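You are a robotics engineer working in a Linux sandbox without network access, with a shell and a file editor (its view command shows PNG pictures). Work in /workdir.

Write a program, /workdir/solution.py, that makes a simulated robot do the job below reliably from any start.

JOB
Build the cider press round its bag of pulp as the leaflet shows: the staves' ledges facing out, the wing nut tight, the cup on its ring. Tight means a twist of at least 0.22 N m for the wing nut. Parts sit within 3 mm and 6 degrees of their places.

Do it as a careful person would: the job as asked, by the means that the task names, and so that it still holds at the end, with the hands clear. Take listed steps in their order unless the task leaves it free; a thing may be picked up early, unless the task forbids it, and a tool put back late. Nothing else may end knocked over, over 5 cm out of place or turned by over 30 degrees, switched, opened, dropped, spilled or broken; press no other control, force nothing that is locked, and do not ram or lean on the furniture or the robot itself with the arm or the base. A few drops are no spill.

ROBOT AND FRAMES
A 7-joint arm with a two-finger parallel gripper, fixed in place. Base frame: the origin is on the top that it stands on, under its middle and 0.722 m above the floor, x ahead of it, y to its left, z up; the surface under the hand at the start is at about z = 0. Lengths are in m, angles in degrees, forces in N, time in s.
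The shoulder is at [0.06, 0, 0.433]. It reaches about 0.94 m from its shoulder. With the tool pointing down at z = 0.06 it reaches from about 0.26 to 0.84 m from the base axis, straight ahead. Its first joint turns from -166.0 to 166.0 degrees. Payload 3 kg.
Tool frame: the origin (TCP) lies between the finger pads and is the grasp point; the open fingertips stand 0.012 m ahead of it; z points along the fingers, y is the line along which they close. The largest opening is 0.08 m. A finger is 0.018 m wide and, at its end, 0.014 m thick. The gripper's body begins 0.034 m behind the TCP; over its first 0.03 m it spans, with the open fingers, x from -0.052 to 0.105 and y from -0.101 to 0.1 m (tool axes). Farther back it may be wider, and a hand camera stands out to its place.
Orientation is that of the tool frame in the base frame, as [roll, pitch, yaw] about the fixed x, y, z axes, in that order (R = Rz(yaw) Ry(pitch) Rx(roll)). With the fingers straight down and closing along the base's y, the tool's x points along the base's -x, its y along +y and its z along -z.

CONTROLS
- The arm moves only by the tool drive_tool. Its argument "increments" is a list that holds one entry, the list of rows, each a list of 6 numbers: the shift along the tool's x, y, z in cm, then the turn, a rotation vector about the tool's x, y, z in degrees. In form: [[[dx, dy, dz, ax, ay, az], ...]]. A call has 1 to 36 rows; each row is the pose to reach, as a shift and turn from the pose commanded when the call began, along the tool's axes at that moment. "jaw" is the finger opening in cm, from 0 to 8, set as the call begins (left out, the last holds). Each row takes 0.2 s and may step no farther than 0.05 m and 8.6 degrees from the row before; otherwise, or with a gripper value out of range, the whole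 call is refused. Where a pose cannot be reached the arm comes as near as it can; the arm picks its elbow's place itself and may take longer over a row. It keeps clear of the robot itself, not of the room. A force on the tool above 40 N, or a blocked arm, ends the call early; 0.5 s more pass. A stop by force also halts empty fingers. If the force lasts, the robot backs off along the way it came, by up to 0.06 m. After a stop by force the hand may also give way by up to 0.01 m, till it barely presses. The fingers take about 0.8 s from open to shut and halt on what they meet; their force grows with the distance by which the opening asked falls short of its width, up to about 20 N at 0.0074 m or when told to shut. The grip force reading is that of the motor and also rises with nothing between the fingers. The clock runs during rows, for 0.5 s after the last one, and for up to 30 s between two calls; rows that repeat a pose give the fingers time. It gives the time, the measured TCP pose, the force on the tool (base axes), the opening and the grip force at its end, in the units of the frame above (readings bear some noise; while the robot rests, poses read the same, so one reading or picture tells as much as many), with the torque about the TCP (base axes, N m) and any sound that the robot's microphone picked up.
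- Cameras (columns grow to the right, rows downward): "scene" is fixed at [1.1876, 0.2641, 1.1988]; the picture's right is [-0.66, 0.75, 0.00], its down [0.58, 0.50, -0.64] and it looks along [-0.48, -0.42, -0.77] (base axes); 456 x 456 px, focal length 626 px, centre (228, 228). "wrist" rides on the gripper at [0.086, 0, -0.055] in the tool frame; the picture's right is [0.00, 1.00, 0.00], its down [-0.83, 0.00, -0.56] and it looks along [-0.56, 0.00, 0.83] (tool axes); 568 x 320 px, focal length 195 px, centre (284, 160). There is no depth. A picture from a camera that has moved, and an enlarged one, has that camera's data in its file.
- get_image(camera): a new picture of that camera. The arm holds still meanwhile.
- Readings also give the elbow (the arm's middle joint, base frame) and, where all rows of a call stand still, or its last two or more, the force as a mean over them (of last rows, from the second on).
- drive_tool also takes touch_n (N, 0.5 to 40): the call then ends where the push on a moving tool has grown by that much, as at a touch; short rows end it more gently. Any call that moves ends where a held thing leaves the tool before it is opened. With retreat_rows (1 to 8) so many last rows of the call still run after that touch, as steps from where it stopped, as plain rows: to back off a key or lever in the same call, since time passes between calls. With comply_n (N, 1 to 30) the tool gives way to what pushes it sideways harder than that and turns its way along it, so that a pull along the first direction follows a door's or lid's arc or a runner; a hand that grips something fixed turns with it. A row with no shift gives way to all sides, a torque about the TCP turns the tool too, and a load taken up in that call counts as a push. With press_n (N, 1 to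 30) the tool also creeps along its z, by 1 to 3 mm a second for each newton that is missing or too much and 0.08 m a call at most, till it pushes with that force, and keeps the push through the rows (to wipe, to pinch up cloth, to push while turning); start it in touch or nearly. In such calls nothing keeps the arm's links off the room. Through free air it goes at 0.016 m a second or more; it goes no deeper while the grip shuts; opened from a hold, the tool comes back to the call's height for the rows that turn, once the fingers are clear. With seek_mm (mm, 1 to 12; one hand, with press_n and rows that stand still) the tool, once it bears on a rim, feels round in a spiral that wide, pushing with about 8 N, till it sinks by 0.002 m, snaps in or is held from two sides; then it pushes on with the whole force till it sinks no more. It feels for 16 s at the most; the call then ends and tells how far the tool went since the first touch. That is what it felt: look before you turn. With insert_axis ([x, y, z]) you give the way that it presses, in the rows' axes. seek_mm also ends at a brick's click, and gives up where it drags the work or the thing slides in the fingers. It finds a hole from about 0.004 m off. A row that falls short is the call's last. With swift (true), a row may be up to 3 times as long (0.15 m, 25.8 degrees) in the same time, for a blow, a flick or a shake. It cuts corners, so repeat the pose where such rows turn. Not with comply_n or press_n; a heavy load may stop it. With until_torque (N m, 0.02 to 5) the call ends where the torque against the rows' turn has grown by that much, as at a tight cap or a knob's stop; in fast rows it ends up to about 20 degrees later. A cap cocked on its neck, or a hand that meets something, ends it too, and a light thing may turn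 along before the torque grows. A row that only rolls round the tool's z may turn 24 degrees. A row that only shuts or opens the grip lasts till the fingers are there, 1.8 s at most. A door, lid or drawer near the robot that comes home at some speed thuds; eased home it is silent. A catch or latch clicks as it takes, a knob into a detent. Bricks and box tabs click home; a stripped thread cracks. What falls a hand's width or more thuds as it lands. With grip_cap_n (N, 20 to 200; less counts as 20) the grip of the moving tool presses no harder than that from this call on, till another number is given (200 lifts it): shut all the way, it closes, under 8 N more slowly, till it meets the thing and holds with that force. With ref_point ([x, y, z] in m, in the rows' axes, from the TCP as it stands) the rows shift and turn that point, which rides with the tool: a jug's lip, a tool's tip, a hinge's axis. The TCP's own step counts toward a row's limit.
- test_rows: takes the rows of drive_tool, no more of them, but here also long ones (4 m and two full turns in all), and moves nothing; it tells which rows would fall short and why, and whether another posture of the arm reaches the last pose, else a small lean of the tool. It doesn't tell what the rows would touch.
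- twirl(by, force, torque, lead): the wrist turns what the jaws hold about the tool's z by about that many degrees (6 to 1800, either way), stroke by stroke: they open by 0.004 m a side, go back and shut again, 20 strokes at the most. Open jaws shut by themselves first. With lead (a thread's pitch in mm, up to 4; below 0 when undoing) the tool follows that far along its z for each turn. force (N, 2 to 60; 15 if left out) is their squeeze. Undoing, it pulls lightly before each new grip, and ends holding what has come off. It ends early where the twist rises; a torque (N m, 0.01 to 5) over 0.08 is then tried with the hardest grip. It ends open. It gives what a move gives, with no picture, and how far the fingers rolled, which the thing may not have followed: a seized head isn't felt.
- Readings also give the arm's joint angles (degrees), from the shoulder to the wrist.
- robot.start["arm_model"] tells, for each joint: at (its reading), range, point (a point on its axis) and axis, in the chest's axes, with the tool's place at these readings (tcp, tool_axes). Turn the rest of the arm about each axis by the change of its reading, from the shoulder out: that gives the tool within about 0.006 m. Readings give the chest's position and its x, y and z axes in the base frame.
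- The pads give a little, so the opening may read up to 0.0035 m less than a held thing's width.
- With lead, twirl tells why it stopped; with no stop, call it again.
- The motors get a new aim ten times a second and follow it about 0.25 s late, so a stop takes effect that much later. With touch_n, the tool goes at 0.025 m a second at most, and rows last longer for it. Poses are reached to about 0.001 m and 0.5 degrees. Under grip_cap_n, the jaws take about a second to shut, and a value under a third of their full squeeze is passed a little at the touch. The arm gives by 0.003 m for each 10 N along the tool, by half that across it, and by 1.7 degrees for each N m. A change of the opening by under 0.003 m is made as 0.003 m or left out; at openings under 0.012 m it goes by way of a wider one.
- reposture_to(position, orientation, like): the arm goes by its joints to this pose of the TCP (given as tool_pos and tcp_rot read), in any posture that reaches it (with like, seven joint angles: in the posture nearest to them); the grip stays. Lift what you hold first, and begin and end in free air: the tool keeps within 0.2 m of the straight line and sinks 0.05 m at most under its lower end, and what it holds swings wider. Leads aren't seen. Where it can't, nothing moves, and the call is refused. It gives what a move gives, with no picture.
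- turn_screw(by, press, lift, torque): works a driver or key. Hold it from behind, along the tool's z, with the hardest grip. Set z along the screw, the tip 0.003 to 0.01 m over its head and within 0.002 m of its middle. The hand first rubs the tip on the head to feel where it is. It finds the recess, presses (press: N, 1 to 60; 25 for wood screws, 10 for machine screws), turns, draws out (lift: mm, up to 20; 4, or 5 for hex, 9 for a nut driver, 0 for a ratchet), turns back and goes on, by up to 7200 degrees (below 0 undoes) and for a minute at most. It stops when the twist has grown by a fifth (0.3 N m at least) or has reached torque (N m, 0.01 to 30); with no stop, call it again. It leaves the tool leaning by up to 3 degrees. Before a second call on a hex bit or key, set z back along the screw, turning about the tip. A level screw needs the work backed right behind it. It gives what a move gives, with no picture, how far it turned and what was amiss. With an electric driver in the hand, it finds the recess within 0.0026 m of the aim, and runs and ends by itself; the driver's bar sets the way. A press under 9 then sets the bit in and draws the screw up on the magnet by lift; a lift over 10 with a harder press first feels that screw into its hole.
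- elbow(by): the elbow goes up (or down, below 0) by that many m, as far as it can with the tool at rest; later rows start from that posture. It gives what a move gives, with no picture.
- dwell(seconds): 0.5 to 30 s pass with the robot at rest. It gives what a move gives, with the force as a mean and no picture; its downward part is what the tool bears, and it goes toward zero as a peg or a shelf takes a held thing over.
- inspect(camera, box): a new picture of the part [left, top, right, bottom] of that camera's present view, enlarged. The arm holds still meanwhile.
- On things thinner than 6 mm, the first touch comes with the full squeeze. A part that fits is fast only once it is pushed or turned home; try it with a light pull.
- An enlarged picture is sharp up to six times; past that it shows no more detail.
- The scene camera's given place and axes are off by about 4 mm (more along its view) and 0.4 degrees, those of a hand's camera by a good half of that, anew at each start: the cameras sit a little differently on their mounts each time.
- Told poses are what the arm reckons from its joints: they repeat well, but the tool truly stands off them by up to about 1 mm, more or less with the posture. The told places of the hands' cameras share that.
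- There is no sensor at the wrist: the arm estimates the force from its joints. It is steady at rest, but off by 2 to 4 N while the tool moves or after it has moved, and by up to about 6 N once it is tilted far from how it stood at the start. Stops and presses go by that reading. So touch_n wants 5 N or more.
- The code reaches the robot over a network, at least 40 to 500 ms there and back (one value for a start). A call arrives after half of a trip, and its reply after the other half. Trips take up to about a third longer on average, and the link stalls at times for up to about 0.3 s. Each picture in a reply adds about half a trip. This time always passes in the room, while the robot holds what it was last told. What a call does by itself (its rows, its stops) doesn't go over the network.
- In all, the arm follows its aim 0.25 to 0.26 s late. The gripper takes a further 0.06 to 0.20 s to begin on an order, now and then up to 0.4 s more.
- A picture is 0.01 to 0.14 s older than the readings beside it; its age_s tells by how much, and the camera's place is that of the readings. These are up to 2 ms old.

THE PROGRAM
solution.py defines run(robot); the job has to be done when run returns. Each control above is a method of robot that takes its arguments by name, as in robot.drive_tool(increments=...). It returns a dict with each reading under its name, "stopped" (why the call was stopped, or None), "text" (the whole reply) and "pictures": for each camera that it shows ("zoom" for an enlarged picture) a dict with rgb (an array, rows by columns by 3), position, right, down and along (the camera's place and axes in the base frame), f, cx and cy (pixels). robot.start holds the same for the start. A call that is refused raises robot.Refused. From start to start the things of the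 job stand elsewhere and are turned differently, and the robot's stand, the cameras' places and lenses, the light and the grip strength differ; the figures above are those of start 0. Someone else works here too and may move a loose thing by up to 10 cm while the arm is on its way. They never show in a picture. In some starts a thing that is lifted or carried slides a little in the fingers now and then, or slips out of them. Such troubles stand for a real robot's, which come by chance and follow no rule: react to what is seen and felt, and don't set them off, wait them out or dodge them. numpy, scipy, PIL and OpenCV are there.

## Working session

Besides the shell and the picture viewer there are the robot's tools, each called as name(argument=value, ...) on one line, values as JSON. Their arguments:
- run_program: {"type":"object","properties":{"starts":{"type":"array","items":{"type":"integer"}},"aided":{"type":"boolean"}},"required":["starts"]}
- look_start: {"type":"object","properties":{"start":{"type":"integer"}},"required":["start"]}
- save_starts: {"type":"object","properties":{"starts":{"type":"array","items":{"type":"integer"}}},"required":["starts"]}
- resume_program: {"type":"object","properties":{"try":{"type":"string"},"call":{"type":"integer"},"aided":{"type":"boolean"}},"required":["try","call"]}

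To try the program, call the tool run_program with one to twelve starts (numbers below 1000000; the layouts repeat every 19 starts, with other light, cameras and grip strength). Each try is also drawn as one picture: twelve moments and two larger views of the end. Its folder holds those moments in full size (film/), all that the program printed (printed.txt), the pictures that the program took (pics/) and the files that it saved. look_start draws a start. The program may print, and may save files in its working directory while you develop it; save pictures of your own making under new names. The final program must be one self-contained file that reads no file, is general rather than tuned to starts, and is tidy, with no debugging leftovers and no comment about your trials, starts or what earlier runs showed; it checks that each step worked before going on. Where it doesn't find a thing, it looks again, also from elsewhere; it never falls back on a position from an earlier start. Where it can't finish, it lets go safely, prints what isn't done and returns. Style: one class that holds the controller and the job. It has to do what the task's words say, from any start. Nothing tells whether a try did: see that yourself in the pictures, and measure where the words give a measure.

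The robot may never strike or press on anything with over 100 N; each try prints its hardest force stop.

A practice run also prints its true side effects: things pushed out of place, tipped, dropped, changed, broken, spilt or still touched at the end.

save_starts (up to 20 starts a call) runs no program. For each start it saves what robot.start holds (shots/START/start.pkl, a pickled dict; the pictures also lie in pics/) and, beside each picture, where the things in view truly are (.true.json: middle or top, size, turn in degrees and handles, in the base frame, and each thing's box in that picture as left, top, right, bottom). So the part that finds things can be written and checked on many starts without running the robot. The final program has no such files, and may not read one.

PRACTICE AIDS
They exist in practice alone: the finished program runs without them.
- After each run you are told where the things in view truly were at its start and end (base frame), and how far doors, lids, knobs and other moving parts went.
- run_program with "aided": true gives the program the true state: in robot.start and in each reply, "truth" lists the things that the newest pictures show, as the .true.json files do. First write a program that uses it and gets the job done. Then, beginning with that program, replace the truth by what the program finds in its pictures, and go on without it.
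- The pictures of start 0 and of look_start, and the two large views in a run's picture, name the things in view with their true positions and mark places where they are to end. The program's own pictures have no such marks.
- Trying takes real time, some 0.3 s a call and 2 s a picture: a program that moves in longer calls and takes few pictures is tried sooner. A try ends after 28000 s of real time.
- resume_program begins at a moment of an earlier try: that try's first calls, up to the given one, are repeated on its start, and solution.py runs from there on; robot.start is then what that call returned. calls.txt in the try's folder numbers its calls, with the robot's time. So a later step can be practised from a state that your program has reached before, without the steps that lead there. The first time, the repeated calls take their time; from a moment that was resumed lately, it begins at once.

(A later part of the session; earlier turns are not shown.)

```bash
cd /workdir; grep -v "\[view" $(ls -d runs/* | tail -1)/log.txt | cut -c1-230
```

```text
open q7 45 T [ 0.06 -0.06  0.07] F [ 0.2 -0.7  1.7] 0.0405  nut -116.3 lag 0.7 z 205.8 (0.83) pres 300,348,120/-90 half 301,345,169/-90 301,407,169/91 pack 282,377,193/91 318,376,193/91 iron 300,377,209/69
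dwell q7 45 T [ 0.03 -0.06  0.07] F [ 0.1 -0.5  1.9] 0.0405  nut -116.3 lag 0.7 z 205.8 (0.83) pres 300,348,120/-90 half 301,345,169/-90 301,407,169/91 pack 282,377,193/91 318,376,193/91 iron 300,377,209/69
dwell q7 45 T [ 0.04 -0.06  0.08] F [ 0.1 -0.5  1.7] 0.0405  nut -116.3 lag 0.7 z 205.7 (0.82) pres 300,348,120/-90 half 301,345,169/-90 301,407,169/91 pack 282,377,193/91 318,376,193/91 iron 300,377,209/69
open q7 52 T [ 0.21  0.16 -0.06] F [ 0.7 -0.1  1.3] 0.0394  nut -121.9 lag 2.1 z 206.1 (0.81) pres 300,348,120/-90 half 301,407,169/91 302,345,169/-89 pack 283,376,193/92 318,376,193/92 iron 300,376,209/70
dwell q7 52 T [ 0.21  0.15 -0.06] F [0.5 0.  1.2] 0.0394  nut -121.9 lag 2.1 z 206.1 (0.81) pres 300,348,120/-90 half 301,407,169/91 302,345,169/-89 pack 283,376,193/92 318,376,193/92 iron 300,376,209/70
dwell q7 52 T [ 0.2   0.15 -0.06] F [0.5 0.1 1.3] 0.0394  nut -121.9 lag 2.1 z 206.2 (0.81) pres 300,348,120/-90 half 301,407,169/91 302,345,169/-89 pack 283,376,193/92 318,376,193/92 iron 300,376,209/70
shut q7 51 T [0.35 0.23 0.35] F [-1.4  1.1  1.4] 0.0286  nut -122.7 lag 0.8 z 205.9 (0.78) pres 300,348,120/-90 half 301,407,169/91 303,344,169/-89 pack 283,376,193/93 319,376,193/93 iron 301,376,209/71
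dwell q7 51 T [0.36 0.14 0.04] F [-2.1  1.4  1.2] 0.0286  nut -123.5 lag 0.4 z 205.8 (0.79) pres 300,348,120/-90 half 301,406,169/91 304,344,169/-89 pack 283,375,193/94 319,377,193/95 iron 301,376,209/72
dwell q7 51 T [ 0.28  0.27 -0.08] F [-2.1  1.1  1.3] 0.0286  nut -123.6 lag 0.2 z 205.7 (0.78) pres 300,348,120/-90 half 301,406,169/91 304,344,169/-89 pack 283,375,193/94 319,377,193/95 iron 301,376,209/72
```

```bash
cd /workdir && wc -l dev/p*.py && ls runs | tail -8
```

```text
   202 dev/p1_geom.py
    69 dev/p2_arm.py
   188 dev/p3_vision.py
   109 dev/p4_shapes.py
   151 dev/p4b_grips.py
   342 dev/p5_find.py
   293 dev/p6_control.py
   262 dev/p7_plan.py
   579 dev/p8_job.py
  2195 total
029_start83
029_start84
029_start85
029_start86
030_start84
031_start84
032_start84
033_start84
```

```bash
cd /workdir && cat dev/p8_job.py
```

```text
    # ------------------------------------------------------------ finding and measuring

    def calibrate(self, things, spreads, views, reaches):
        """Fits the things together with the place of the camera on its mount."""
        for reach in reaches:
            error = settle_poses(things, spreads, views, self.others(*things), reach * MM, leeway(3, 3, 0.3, 0.3), JITTER)
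            self.mount = self.mount @ twisted(np.eye(4), error)
            for view in views:
                view.pose = view.told @ self.mount

    def find_mat(self, views):
        guess = guess_mat(views)
        mats = [make_thing("mat", guess @ turn(Z, yaw)) for yaw in (0, 180)]
        for mat in mats:
            search_pose(mat, views, self.things, leeway(8, 0, 0, 1), self.random)
            for reach in (0.012, 0.007):
                settle_poses([mat], [leeway(6, 0, 0, 1)], views, self.things, reach, view_spread=leeway(2, 2, 0.2, 0.2))
        self.mat = max(mats, key=lambda mat: edge_support(mat, views, self.things)[0])
        self.things.append(self.mat)
        self.calibrate([self.mat], [leeway(4, 0, 0, 0.5)], views, (8, 5, 3))
        log("mat", self.mat.pose[:3, 3], bearing(self.mat.pose[:3, 0]), edge_support(self.mat, views, self.others(self.mat)), twist_between(np.eye(4), self.mount))

    def views_round(self, points, bearings, margin=0.01, distance=0.38):
        """Pictures of the points from several sides."""
        centre, views = points.mean(0), []
        for side in bearings:
            eyes = [centre + distance * unit(heading(side + aside) * slope + Z)
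                    for slope in (0.6, 0.4) for aside in (0, -25, 25)]
            if self.face(centre, eyes, [0, -0.3, -0.3, -0.3, -0.6, -0.6]):
                views.append(self.snap(points, margin))
        return views

    def table_cells(self):
        return lattice(self.mat.pose @ shift(0, 0.12), 0.66, 0.38, CELL)

    def missing(self):
        counts = {name: count - sum(t.name == name for t in self.things) for name, (count, _) in PARTS.items()}
        return {name: count for name, count in counts.items() if count}

    def take_stock(self):
        """Finds the mat, the stand and the parts, and calibrates the hand's camera on them."""
        self.move(shift(z=max(0, 0.38 - self.tool[2, 3])) @ self.aim)
        views = self.survey()
        self.find_mat(views)
        for attempt in range(3):
            if self.missing():
                views = self.survey(0.04) if attempt else views
                self.things += find_parts(self.missing(), views, self.table_cells(), self.things, self.mat, self.random)
        self.stand = next((t for t in self.things if t.name == "stand"), None)
        if not self.stand:
            raise Impasse("the stand was not found")
        near = self.views_round(carry(self.stand.pose, TRAY[:-1]), (0, 90, 180, 270))
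        self.calibrate([self.mat, self.stand], [leeway(2, 0, 0, 0.2), leeway(3, 2, 1, 1)], views + near, (5, 3, 2, 1.5))
        self.footing, self.stand.lost = self.stand.pose, edge_support(self.stand, near, self.others(self.stand))[0] < LIKELY
        log("stand", show(self.stand.pose), edge_support(self.stand, near, self.others(self.stand)), twist_between(np.eye(4), self.mount))
        for thing in self.loose():
            grounded(refit(thing, views, self.things, leeway(1.5, 1, 1, 2), self.random), self.mat)
        for thing in self.loose():
            self.tell_ends(thing)
        self.things += [make_thing(name, NOWHERE) for name, count in self.missing().items() for _ in range(count)]

    def tell_ends(self, thing):
        """Looks at a lying stave from its sides, to tell its tongue from its foot."""
        if thing.name == "stave" and thing.pose[2, 2] < 0.97:
            along = bearing(thing.pose[:3, 2])
            views = self.views_round(corners_of(thing), (along + 90, along - 90), distance=0.27)
            if views:
                self.confirm(thing, views, 1.0)

    def loose(self):
        return [t for t in self.others() if t.name in PARTS and t is not self.stand and not t.seat]

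    def confirm(self, thing, views=None, bias=1.3, within=0.012):
        """Measures a loose part, by default from where the hand is, and notes if it is not there."""
        views = views or [self.snap(corners_of(thing), 0.02)]
        fit = examine(thing, views, self.others(thing), self.mat, self.random, bias)
        log("  confirm", thing.name, show(fit.pose), "moved", gap(thing.pose, fit.pose), "support", fit.support, fit.evidence)
        log_view("confirm", views[-1], [fit], self.others(thing))
        last, evidence = edge_support(fit, views[-1:], self.others(thing))
        moved = np.linalg.norm(middle_of(fit) - middle_of(thing))
        thing.lost = fit.support < LIKELY or last < 0.25 and evidence > 20 or moved > within
        thing.pose = thing.pose if thing.lost else fit.pose

    def look_round(self, views, skipped):
        """Checks that the loose parts near the camera, in wide pictures, are where they were."""
        for thing in self.loose():
            near = [v for v in views if gap(v.pose, thing.pose)[0] < 1.3 * MM * v.f and in_frame(v, corners_of(thing)).all()]
            if near and thing is not skipped and not thing.lost:
                fit = refit(make_thing(thing.name, thing.pose), near, self.others(thing), leeway(1.5, 0.3, 0.3, 2), self.random)
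                log("    round", thing.name, thing.pose[:3, 3], gap(thing.pose, fit.pose), fit.support, fit.evidence)
                thing.lost = fit.evidence > 20 and fit.support < 0.15
                thing.pose = grounded(fit, self.mat).pose if fit.evidence > 20 and fit.support > SURE else thing.pose

    def put(self, thing, at):
        """Notes where a thing is; what sits on the stand goes with it."""
        for rider in self.things:
            if rider.seat and thing is self.stand:
                rider.pose = at @ inverse(thing.pose) @ rider.pose
        thing.pose = at

    def occupant(self, seat):
        return next((t for t in self.things if t.seat is seat), None)

    def note_seat(self, part):
        """Notes in which seat, if in any, the part now sits as it should."""
        part.seat = None
        for seat in LEAFLET:
            if seat.name == part.name and not part.lost and not self.occupant(seat):
                errors = [misfit(seat, self.stand.pose @ place, part.pose) for place in (seat.pose, seat.ways[0][-1])]
                part.seat = seat if np.less(errors, (0.0025, 5)).all(1).any() else part.seat

    def astray(self, part, distance, degrees):
        return np.greater(misfit(part.seat, self.stand.pose @ part.seat.pose, part.pose), (distance, degrees)).any()

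    def sightings(self, name, last):
        """Ever wider looks for a lost thing: pictures, cells, the height up to which it may lie, and likely poses."""
        for span, first in () if last is None else ((130, 45), (200, 0)):
            centre, guesses = pose(carry(last, SHAPES[name].centre) * (X + Y)), [last]
            points = carry(centre, lathe((span, 20), sides=8) * MM)
            if gap(centre, self.stand.pose)[0] < 0.2:
                points = np.r_[points, carry(self.stand.pose, TRAY)]
                guesses = [last, *[self.stand.pose @ seat.pose for seat in LEAFLET if seat.name == name and not self.occupant(seat)]]
            guesses = [at @ turn(Z, a) for at in guesses for a in range(0, 180, 20 if name == "wing nut" else 180)]
            views = self.views_round(points, range(first, 360, 90), SHAPES[name].radius / 2, 0.42)
            yield views, lattice(centre, *[1.4 * span * MM] * 2, CELL), 0.245, guesses
        for _ in range(2):
            yield self.survey(0.04), self.table_cells(), 0.1, []

    def find_again(self, thing):
        """Looks for a lost thing round where it was, and then over the whole table; doubtful finds get a close look.

        Each time that it has to be looked for again without having been in the fingers, a find is trusted less.
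        """
        thing.seat, best = None, []
        for views, cells, height, guesses in self.sightings(thing.name, thing.last if thing.pose is NOWHERE else thing.pose):
            self.look_round(views, thing)
            known = [t for t in self.others(thing) if not t.lost and not (t.seat and thing is self.stand)]
            fits = find_lost(thing.name, guesses, views, cells, height, known, self.mat, self.random)
            log("  search", thing.name, len(views), [(show(t.pose), t.support) for t in fits])
            log_views("search", views, fits, known)
            for fit in list(fits):
                if not best_apart(fits, 1, CERTAIN):
                    views = self.views_round(corners_of(fit), range(20, 360, 90), 0.025, 0.3)
                    cells = lattice(pose(middle_of(fit) * (X + Y)), *[fit.shape.radius + 0.04] * 2, CELL)
                    fits = [t for t in fits if t is not fit]
                    fits += find_lost(fit.name, [fit.pose], views, cells, middle_of(fit)[2] + 0.07, known, self.mat, self.random)
                    log("  close look", thing.name, len(views), [(show(t.pose), t.support) for t in fits])
                    log_views("close", views, best_apart(fits, 1, 0), known)
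            best = best_apart(best + fits, 1, (LIKELY + SURE) / 2)
            if best_apart(best, 1, SURE + thing.doubt):
                break
        if not best:
            raise Impasse(f"a {thing.name} is not to be found")
        self.put(thing, best[0].pose)
        thing.lost, thing.doubt = False, thing.doubt + 0.1
        self.footing = thing.pose if thing is self.stand else self.footing
        self.tell_ends(thing)
        self.note_seat(thing)

    def measure_stand(self, across=1.0):
        """Fits the stand, with all that is on it, to a picture from the arm's present posture.

        One picture tells little of its tilt and height: they are kept from when it was seen from all sides.
        """
        view = self.snap(carry(self.stand.pose, TRAY) if self.tool[2, 3] > 0.15 else corners_of(self.stand))
        tray = shift(z=0.07)
        slid = twist_between(self.footing @ tray, self.stand.pose @ tray) * (1, 1, 0, 0, 0, 1)
        for spread in (leeway(across, 0.5, 0.05, across / 3), leeway(4, 0.7, 0.2, 1.5)):
            fit = refit(make_thing("stand", twisted(self.footing @ tray, slid) @ inverse(tray)), [view],
                        [t for t in self.things if t is not self.stand], spread, self.random)
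            log("  stand moved", 1000 * twist_between(self.stand.pose, fit.pose), "support", fit.support, fit.evidence)
            log_view("stand", view, [fit], self.others(self.stand))
            if fit.evidence < 25:
                return
            if fit.support > 0.3:
                self.put(self.stand, fit.pose)
                return
        self.stand.lost = True
        raise Mishap("the stand was not where it had been")

    def measure_held(self):
        """Measures how the part lies in the fingers; it must not have slid since this was last known.

        One picture tells depth poorly, so the hold that the part was taken in stands till it is clearly beaten.
        """
        part, before = self.held, self.hold
        part.pose = self.tool @ before
        view, fits = self.snap(corners_of(part)), []
        sag = unit(-view.tool[2, :3] * (X + Z) + 0.01 * Z) * MM
        slips = [pose(distance * sag) for distance in (9, 17, 25, 33)] + [turn(Y, a) for a in (-15, 15, -30, 30)]
        trials = [(self.known_hold, 0.25, 0.3, 0.11), (before, 1.5, 2.5, 0.05), (before, 4, 6, 0), (before, 9, 13, 0)]
        for hold, slide, swivel, credit in trials + [(slip @ before, 4, 6, -0.04) for slip in slips]:
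            spread = leeway_in_hand(view.tool, (view.tool @ hold)[:3, 3], slide, swivel)
            fits.append(refit(make_thing(part.name, view.tool @ hold), [view], self.others(), spread, self.random))
            fits[-1].credit = credit
            if len(fits) > 1 and max(t.support for t in fits) > CERTAIN:
                break
        fit = max(fits, key=lambda t: t.support + t.credit)
        log("  held", part.name, "change", 1000 * twist_between(inverse(self.hold), inverse(fit.pose) @ view.tool), "support", [t.support for t in fits], fit.evidence, self.width)
        log_view("held", view, [fit], self.others())
        part.pose, self.hold = fit.pose, inverse(view.tool) @ fit.pose
        self.known_hold = self.known_hold if fit is fits[0] else self.hold
        if np.greater(gap(inverse(before), inverse(self.hold)), (0.003, 4)).any():
            raise Mishap(f"the {part.name} slid in the fingers")

    # ------------------------------------------------------------ taking and putting

    def feel(self, target, stride=0.001, force=6):
        """Moves gently toward the target till something is touched; how far short of it the tool stopped."""
        self.move(target, stride=stride, touch_n=force)
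        log("  feel", self.stopped, "short", 1000 * (self.tool[:3, 3] - target[:3, 3]), "force", self.force)
        return gap(self.tool, target)[0]

    def approach(self, thing, tool, opening, joints):
        """Brings the hand close to a pose at a loose part; that pose, as the part is then seen to lie."""
        planned = thing.pose
        self.jaws(opening)
        self.travel(joints)
        self.look_round([self.snap()], thing)
        views = []
        for back, within in ((0.04, 0.012), (0.02, 0.004)):
            views.append(self.snap(corners_of(thing), 0.02))
            self.confirm(thing, views, within=within)
            if any(t.lost for t in self.things) or gap(planned, thing.pose)[1] > 20:
                raise Mishap("a part was not where it had been")
            target = thing.pose @ inverse(planned) @ tool
            if self.hand_room(target, opening, self.clutter(thing), 70) < 0.5 * MM:
                raise Mishap(f"the hand has too little room at a {thing.name}")
            self.above = target @ shift(z=-gap(self.above, target)[0])
            self.move(*[self.above] * (back > 0.03), target @ shift(z=-back), stride=0.015)
        return target

    def take(self, move):
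        """Grips a part and lifts it."""
        thing, planned = move.thing, move.thing.pose
        tool = self.approach(thing, planned @ move.grip.pose, move.pick.opening, move.pick.joints[0])
        thing.lost = True
        if self.feel(tool, 0.002, 8) > 0.003:
            raise Mishap(f"the fingers met something on their way to a {thing.name}")
        self.jaws(0)
        log("  gripped", self.width, move.grip.width, self.reply["grip_force"], self.force)
        if abs(self.width - move.grip.width + MM) > min(0.0035, 0.5 * move.grip.width):
            self.jaws(move.pick.opening)
            raise Mishap(f"the fingers did not close on a {thing.name} as they should")
        self.held, self.grip, self.hold = thing, move.grip, inverse(self.tool) @ thing.pose
        self.hold = self.known_hold = shift(y=-carry(self.hold, move.grip.contact)[1]) @ self.hold
< truncated lines 248-297 >
...m(error[3:]) < np.radians(1):
                return

    def insert(self, way):
        """Takes the held part down the way, given in the stand's frame, till it is felt to be home.

        Where it bears on a rim it is lifted and tried a little aside, mostly along the camera's line of sight.
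        """
        for ahead, aside in PECKS:
            sight = bearing((inverse(self.stand.pose) @ self.aim)[:3, :3] @ (self.hold[:3, 3] - CAMERA[:3, 3]))
            self.line_up(pose((ahead * heading(sight) + aside * heading(sight + 90)) * MM) @ way[0])
            for place in way[1:-1]:
                self.feel(self.over(place), 0.003, 8)
            home = self.over(way[-1])
            below = pose((self.aim - home)[:3, 3] * (X + Y) * (len(way) < 3) - 0.004 * Z) @ home
            self.feel(below, force=8)
            if 0.003 < (self.tool - home)[2, 3] < 0.55 * (way[-2] - way[-1])[2, 3]:
                self.feel(below, force=10)
            log("  seated?", 1000 * (self.tool[:3, 3] - home[:3, 3]), ahead, aside)
            if gap(self.tool, home)[0] < 0.003 + 0.001 * np.hypot(ahead, aside) / 2 or self.tool[2, 3] < home[2, 3]:
                return
            self.move(*map(self.over, way[-2::-1]), stride=0.005)
        raise Mishap(f"the {self.held.name} would not go home")

    def rolls(self, degrees, lead=0.0):
        """Poses that roll the tool about its own axis, and advance it by the lead for each turn."""
        return [self.aim @ shift(z=lead * a / 360) @ turn(Z, a) for a in np.linspace(0, degrees, 4)[1:]]

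    def start_nut(self, way):
        """Sets the nut on the spindle with the wrist wound back, and turns it into the thread."""
        self.move(*self.rolls(STROKE[0] - 90 - self.joints[6]), swing=8)
        self.above, yaw = self.aim, bearing((inverse(self.stand.pose) @ self.aim @ self.hold)[:3, 0])
        self.insert([pose(place[:3, 3]) @ turn(Z, yaw) for place in way])
        self.wind()

    def wind(self):
        """Turns the gripped nut on to the end of the wrist's stroke; whether it is felt to be tight.

        The twist reads roughly, so it has to pass TIGHT at rest twice, with a small turn between.
        """
        probes = felt = 0
        while felt < 2 and self.joints[6] < STROKE[1] + (12 if probes else -5):
            if probes:
                self.move(*self.rolls(3, PITCH))
            else:
                self.move(*self.rolls(min(45, STROKE[1] - self.joints[6]), PITCH), swing=3.1, until_torque=TIGHT)
            log("    turned", bool(self.stopped), self.force, self.torque, self.joints[6], self.width)
            felt = felt + 1 if self.torque[2] > TIGHT else 0
            probes = 3 if self.stopped or felt else max(probes - 1, 0)
        return felt == 2

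    def hover(self, tools, clutter):
        """Takes the hand into the free air behind the handiest of those poses, and returns that one."""
        options = [(self.strain(rows).max() + 8 * (1 + tool[2, 2]), rows[0], tool) for tool in tools
                   for rows in [self.reach(clutter, tool @ shift(z=-0.06), tool)] if rows is not None]
        if not options:
            raise Impasse("the top of the press is out of reach")
        _, joints, tool = min(options, key=lambda option: option[0] + np.abs(option[1] - self.joints).max() / 300)
        self.travel(joints)
        return tool

    def tighten(self, nut):
        """Turns the nut down by its hub, half a turn at a time, till it bears on the disc and is tight."""
        grip = next(grip for grip in grips_for(nut.name) if grip.final)
        off = inverse(nut.pose @ grip.pose) @ self.aim
        if np.linalg.norm(off[:2, 3]) > 0.01 or angle(off[:3, 2], Z) > 5:
            self.hover([nut.pose @ grip.pose @ turn(Z, a) for a in range(0, 360, 30)], self.clutter(nut))
        for _ in range(24):
            self.move(*self.rolls(STROKE[0] - self.joints[6]), swing=8)
            self.above = self.aim
            self.measure_placed(nut, [make_thing(nut.name, nut.pose @ turn(Z, lag)) for lag in range(0, 180, 15)], 1.7, 6)
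            self.check_seat(nut)
            tool = min((nut.pose @ turn(Z, a) @ grip.pose for a in (0, 180)), key=lambda t: gap(t, self.aim)[1])
            self.jaws(0.04)
            self.move(tool @ shift(z=-0.03), tool @ shift(z=-0.008), stride=0.008)
            if self.feel(tool, 0.003, 8) > 0.003:
                raise Mishap("the fingers met something on their way to the wing nut")
            self.jaws(0)
            self.tight = abs(self.width - grip.width) < 0.004 and self.wind()
            nut.pose = self.aim @ inverse(tool) @ nut.pose
            self.jaws(0.04)
            self.move(self.aim @ shift(z=-0.03), stride=0.008)
            if self.tight:
                return
        raise Impasse("the wing nut does not come tight")

    def measure_placed(self, part, guesses, across=1.5, yaw=2):
        """Measures a part that was put on the press. The ring round the cup tells best where the stand is under that."""
        self.measure_stand()
        view = self.snap(corners_of(part))
        fits = [refit(t, [view], self.others(part), leeway(across, 1, 0.7, yaw), self.random) for t in guesses]
        fit = max(fits, key=lambda t: t.support * (1.5 if t is fits[0] else 1))
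        log_view("seat", view, [fit], self.others(part))
        part.pose, part.lost = fit.pose, fit.support < 0.3 and fit.evidence > 10
        if part.name == "cup" and not part.lost:
            place = self.stand.pose @ LEAFLET[-1].pose
            ring = make_thing("ring", place @ shift(z=(inverse(place) @ part.pose)[2, 3]))
            refit(ring, [view], self.others(self.stand), leeway(2.5, 0, 0, 0), self.random)
            log("  ring", 1000 * (ring.pose - place)[:3, 3], ring.support, ring.evidence)
            if ring.support > SURE and ring.evidence > 15:
                self.put(self.stand, pose((ring.pose - place)[:3, 3]) @ self.stand.pose)
        log("  in seat", show(inverse(self.stand.pose) @ fit.pose), [t.support for t in fits], fit.evidence)

    def check_seat(self, part):
        self.note_seat(part)
        if not part.seat:
            part.lost = True
            raise Mishap(f"a {part.name} does not sit as it should")

    def adjust(self, part, place, tool, drop):
        """Grips a part again as the hand left it at that pose, and slides it to its place, till it is seen to be there."""
        for _ in range(3):
            axes, centre = self.stand.pose[:3, :2], part.shape.centre
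            error = axes @ axes.T @ (carry(self.stand.pose @ place, centre) - middle_of(part))
            if part.lost or not 0.0013 < np.linalg.norm(error) < 0.007 or angle(part.pose[:3, 2], self.stand.pose[:3, 2]) > 4:
                return
            tool = pose(axes @ axes.T @ (middle_of(part) - carry(tool @ self.hold, centre))) @ tool
            self.move(tool @ shift(z=-0.03))
            if self.feel(tool, 0.003, 8) > 0.003:
                self.move(self.above)
                return
            self.jaws(0)
            self.held, self.hold = part, inverse(self.tool) @ part.pose
            self.feel(pose(error) @ self.aim, force=8)
            tool = self.aim
            self.release(drop)
            self.measure_placed(part, [make_thing(part.name, part.pose)])

    def deliver(self, goal, seat):
        """Puts the held part in its seat or, if that is not the goal or can't be done now, on a free spot."""
        part = self.held
        drop = self.plan_drop(goal, seat)
        log("  drop", "seat" if drop.goal.seat else "stage", "caution", self.caution, "room", drop.room, drop.joints[1].round())
        self.travel(drop.joints[-1])
        self.measure_held()
        if not drop.goal.seat:
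            self.set_down(drop)
            return
        way = [inverse(self.stand.pose) @ at for at in drop.way]
        self.measure_stand(1.5)
        self.move(self.over(way[0]))
        self.start_nut(way[1:]) if seat.name == "wing nut" else self.insert(way[1:])
        tool = self.aim
        self.release(drop)
        self.measure_placed(part, [*likenesses(make_thing(part.name, part.pose)), make_thing(part.name, self.stand.pose @ way[-1])])
        if part.name in ("half plate", "block", "cup"):
            self.adjust(part, way[-1], tool, drop)
        self.check_seat(part)

    def squeeze(self, blocks):
        """Pushes the two blocks together to their places, with a finger on the outer side of each."""
        clutter, opening, self.caution = self.clutter(*blocks), 0.076, 0.6
        tools = [self.stand.pose @ shift(z=0.196) @ turn(Z, yaw) @ turn(Y, lean) for yaw in (0, 180) for lean in range(140, 221, 10)]
        self.jaws(opening)
        place = inverse(self.stand.pose) @ self.hover([t for t in tools if self.hand_room(t, opening, clutter, 70) > 0.003], clutter)
        for back in (0.035, 0.018):
            self.measure_stand()
            self.move(self.stand.pose @ place @ shift(z=-back), stride=0.008)
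        if self.feel(self.stand.pose @ place, 0.002, 8) > 0.003:
            raise Mishap("the fingers met something on their way to the blocks")
        self.jaws(0.056)
        log("  squeezed", self.width, self.force, self.reply["grip_force"])
        self.jaws(opening)
        self.move(self.aim @ shift(z=-0.03), self.above, stride=0.012)
        for block in blocks:
            self.measure_placed(block, [make_thing("block", at) for at in (self.stand.pose @ block.seat.pose, block.pose)])
            self.check_seat(block)
        if any(self.astray(block, 0.0025, 5) for block in blocks):
            raise Mishap("the blocks did not close up")

    # ------------------------------------------------------------ the job

    def draw_back(self):
        """Takes the hand back into free air."""
        if self.held:
            self.jaws(0)
        if self.above is not None and gap(self.aim, self.above)[0] > 0.002:
            self.move(self.above, stride=0.01, touch_n=15)

    def recover(self):
        """Draws the hand back and finds again whatever was lost from sight or from the fingers."""
        self.draw_back()
        for thing in self.others() * 2:
            if thing.lost:
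                self.find_again(thing)

    def candidates(self, name, last):
        """The loose parts of that name: the one last moved, then those farthest from the robot."""
        return sorted((t for t in self.loose() if t.name == name),
                      key=lambda t: (not (last and t is last.thing), -np.linalg.norm(t.pose[:2, 3])))

    def fill(self, seat):
        """Brings a part to that seat, in as many moves and attempts as it takes."""
        move, self.shunned, setbacks = None, [], 0
        for _ in range(24):
            try:
                self.recover()
                if not self.held and not self.occupant(seat):
                    move, setbacks = self.plan(self.candidates(seat.name, move), seat, move), 0
                    log_move(self, move, seat)
                    self.take(move) if move.goal else self.drag(move)
                if self.held:
                    self.deliver(move.goal if setbacks < 4 else None, seat)
                if self.occupant(seat) and seat.name == "wing nut" and not self.tight:
                    self.tighten(self.occupant(seat))
                if self.occupant(seat):
                    return
            except (Mishap, ValueError, self.robot.Refused) as mishap:
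                print(f"Setback: {mishap}.")
                log_trace(mishap)
                setbacks += 1
                if move and move.goal and not self.held and not move.thing.lost:
                    self.shunned.append(move.thing.pose @ move.grip.pose)
            except Impasse:
                if not self.shunned:
                    raise
                self.shunned = []
        raise Impasse(f"no {seat.name} could be brought to its place")

    def close_up(self, seats):
        """The blocks are set down wide, to leave room for a finger between them; this brings them to their places."""
        for _ in range(4):
            for seat in seats:
                self.fill(seat)
            try:
                return self.squeeze([self.occupant(seat) for seat in seats])
            except (Mishap, Impasse, self.robot.Refused) as mishap:
                print(f"Setback: {mishap}.")

    def inspect_press(self):
        """Measures the stand and all parts on it from four sides, and notes those that do not sit as they should."""
        views = self.views_round(carry(self.stand.pose, np.r_[TRAY, [(0.145, 0, 0.02)]]), range(0, 360, 90), distance=0.3)
        stand = refit(make_thing("stand", self.stand.pose), views, self.others(self.stand), leeway(1.5, 1, 0.2, 0.5), self.random)
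        self.put(self.stand, stand.pose)
        for part in [t for t in self.things if t.seat]:
            refit(part, views, self.others(part), leeway(1.5, 1, 0.7, 2), self.random)
            log("  final", part.name, show(inverse(self.stand.pose) @ part.pose), misfit(part.seat, self.stand.pose @ part.seat.pose, part.pose), part.support, part.evidence)
            if part.evidence > 40 and (part.support < 0.15 or self.astray(part, 0.003, 6)):
                part.seat, part.lost = None, True
        log_views("final", views, [t for t in self.things if t.seat], self.things)

    def build(self):
        self.take_stock()
        for seat in LEAFLET:
            if seat.name == "disc":
                self.close_up([other for other in LEAFLET if other.name == "block"])
            self.fill(seat)
            log_state(self)
        self.inspect_press()
        self.fill(LEAFLET[-1])

    def let_go(self):
        """Sets down what is still in the fingers, on a free spot or else right under them, and draws back."""
        for attempt in range(4):
            try:
                self.draw_back()
                if self.held and attempt < 2:
                    self.deliver(None, next(seat for seat in LEAFLET if seat.name == self.held.name))
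                elif self.held:
                    self.feel(shift(z=-self.aim[2, 3]) @ self.aim, 0.005)
                    self.release(Record(back=0.08, opening=self.width + 0.012))
                return
            except Exception as reason:
                print(f"Setback: {reason}.")
                log_trace(reason)

    def work(self):
        """Does the job, ends with the hand empty and clear, and tells what is not done."""
        try:
            self.build()
        except Exception as reason:
            print(f"Stopped: {reason}.")
            log_trace(reason)
        self.let_go()
        missing = [f"{seat.name} not in its place" for seat in LEAFLET if not self.occupant(seat)]
        missing += ["wing nut not tight"] * (not self.tight)
        print("Not done: " + ", ".join(missing) + "." if missing else "The press is built and its wing nut is tight.")
        log_state(self)
        log_truth(self)


def run(robot):
    CiderPress(robot).work()
```

```bash
cd /workdir && sed -n 245,300p dev/p8_job.py; cat dev/x_tight.py; cat dev/resume.txt
```

```text
            raise Mishap(f"the fingers did not close on a {thing.name} as they should")
        self.held, self.grip, self.hold = thing, move.grip, inverse(self.tool) @ thing.pose
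        self.hold = self.known_hold = shift(y=-carry(self.hold, move.grip.contact)[1]) @ self.hold
        lift = [thing.pose @ inverse(planned) @ at @ inverse(self.hold) for at in move.pick.way[-2::-1]]
        thing.lost, thing.doubt, self.above = False, 0.0, lift[-1]
        self.move(*lift, stride=0.015)
        self.measure_held()

    def drag(self, move):
        """Drags a part over the ground with the fingertips pressed on its top."""
        thing = move.thing
        start = self.approach(thing, move.tools[0], move.opening, move.joints[0])
        thing.lost, self.shunned = True, [*self.shunned, start]
        if self.feel(shift(z=-0.005) @ start, 0.002) > 0.012 or not self.stopped:
            raise Mishap(f"the fingers did not come down on a {thing.name} as they should")
        tools = [self.aim @ inverse(move.tools[0]) @ tool for tool in move.tools]
        self.move(*tools[1:], stride=0.004, swing=3, press_n=8)
        log("  dragged", self.stopped, self.force)
        self.above, thing.pose = self.aim @ shift(z=-0.08), self.aim @ inverse(tools[0]) @ thing.pose
        self.move(shift(z=0.006) @ self.aim, self.above, stride=0.015)
        self.confirm(thing)

    def release(self, drop):
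        """Lets go of the part and draws the hand back."""
        part, self.held = self.held, None
        part.pose, self.above = self.tool @ self.hold, self.aim @ shift(z=-drop.back)
        self.jaws(drop.opening)
        self.move(self.aim @ shift(z=-0.03), stride=0.006)
        self.move(self.above)

    def set_down(self, drop):
        """Stands the held part on a free spot."""
        part, way = self.held, drop.way
        self.move(*[at @ inverse(self.hold) for at in [*way[:-1], shift(z=0.02) @ way[-1]][:len(way)]], stride=0.015)
        self.feel(shift(z=0.004) @ way[-1] @ inverse(self.hold), 0.004, 8)
        self.feel(shift(z=-0.004) @ way[-1] @ inverse(self.hold), force=5)
        self.release(drop)
        self.confirm(part)

    def over(self, place):
        """The tool's pose that has the held part at a pose in the stand's frame."""
        return self.stand.pose @ place @ inverse(self.hold)

    def line_up(self, place):
        """Brings the held part to a pose in the stand's frame, by what the camera sees of both."""
        for attempt in range(5):
            self.move(pose(RUN_UP) @ self.over(place), stride=0.012)
            self.move(self.over(place), stride=0.003, rest=1)
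            self.measure_held()
            self.measure_stand()
            error = twist_between(self.stand.pose @ place, self.held.pose)
            log("  line up", 1000 * error[:3], np.degrees(error[3:]))
            if np.linalg.norm(error[:2]) < (0.5 + 0.1 * attempt) * MM and np.linalg.norm(error[3:]) < np.radians(1):
                return

    def insert(self, way):


def run(robot):
    st=open('/workdir/dev/resume.txt').read().split('\n')
    robot.start.update(pickle.load(open(st[0],'rb'))['start'])
    job=self=CiderPress(robot); d=pickle.load(open(st[0],'rb')); job.mount=d['mount']
    job.things=[make_thing(n,p) for n,p,s in d['things']]; nut=next(t for t in job.things if t.name=='wing nut')
    job.mat=job.things[1]; job.stand=next(t for t in job.things if t.name=='stand'); job.footing=d['footing']
    grip=next(g for g in grips_for('wing nut') if g.final); S=job.stand.pose
    def truth():
        T={}
        for t in robot.get_image(camera='scene').get('truth',[]):
            if t['name'][:4] in ('pack','iron','wing','pres','half'): T.setdefault(t['name'][:4],[]).append('%d,%d,%d/%d'%(*np.round(1000*np.array(t['centre'])),t['yaw']))
        return ' '.join(k+' '+' '.join(sorted(v)) for k,v in T.items())
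    def lag():
        view=self.snap(corners_of(nut),.02); at=pose(nut.pose[:3,3])@turn(Z,bearing((self.aim@inverse(grip.pose))[:3,0]))
        f=max([refit(make_thing(nut.name,at@turn(Z,a)),[view],self.others(nut),leeway(1.7,1,.3,6),self.random) for a in (0,15,30,45)],key=lambda t:t.support)
        log_view('x',view,[f],self.others(nut))
        return 'nut %.1f lag %.1f z %.1f (%.2f)'%(bearing(f.pose[:3,0]),np.degrees(twist_between(at,f.pose)[5]),(inverse(S)@f.pose)[2,3]*1e3,f.support)
    def say(tag=''):
        sound=[l for l in self.reply['text'].splitlines() if 'sound' in l or 'crack' in l]
        log(tag,'q7 %.0f'%self.joints[6],'T',self.torque,'F',self.force,self.width,'S' if self.stopped else '',lag(),truth(),*sound)
    exec('\n'.join(st[1:]),globals(),locals())
/workdir/runs/029_start84/state15.pk
self.move(*self.rolls(34,PITCH),swing=8); self.jaws(0.04); say('open')
for k in range(2): self.note(robot.dwell(seconds=8)); say('dwell')
self.jaws(0); self.move(*self.rolls(7,PITCH),swing=8); self.jaws(0.04); say('open')
for k in range(2): self.note(robot.dwell(seconds=8)); say('dwell')
self.jaws(0); say('shut')
for k in range(2): self.note(robot.dwell(seconds=4)); say('dwell')
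self.jaws(0.04)
```

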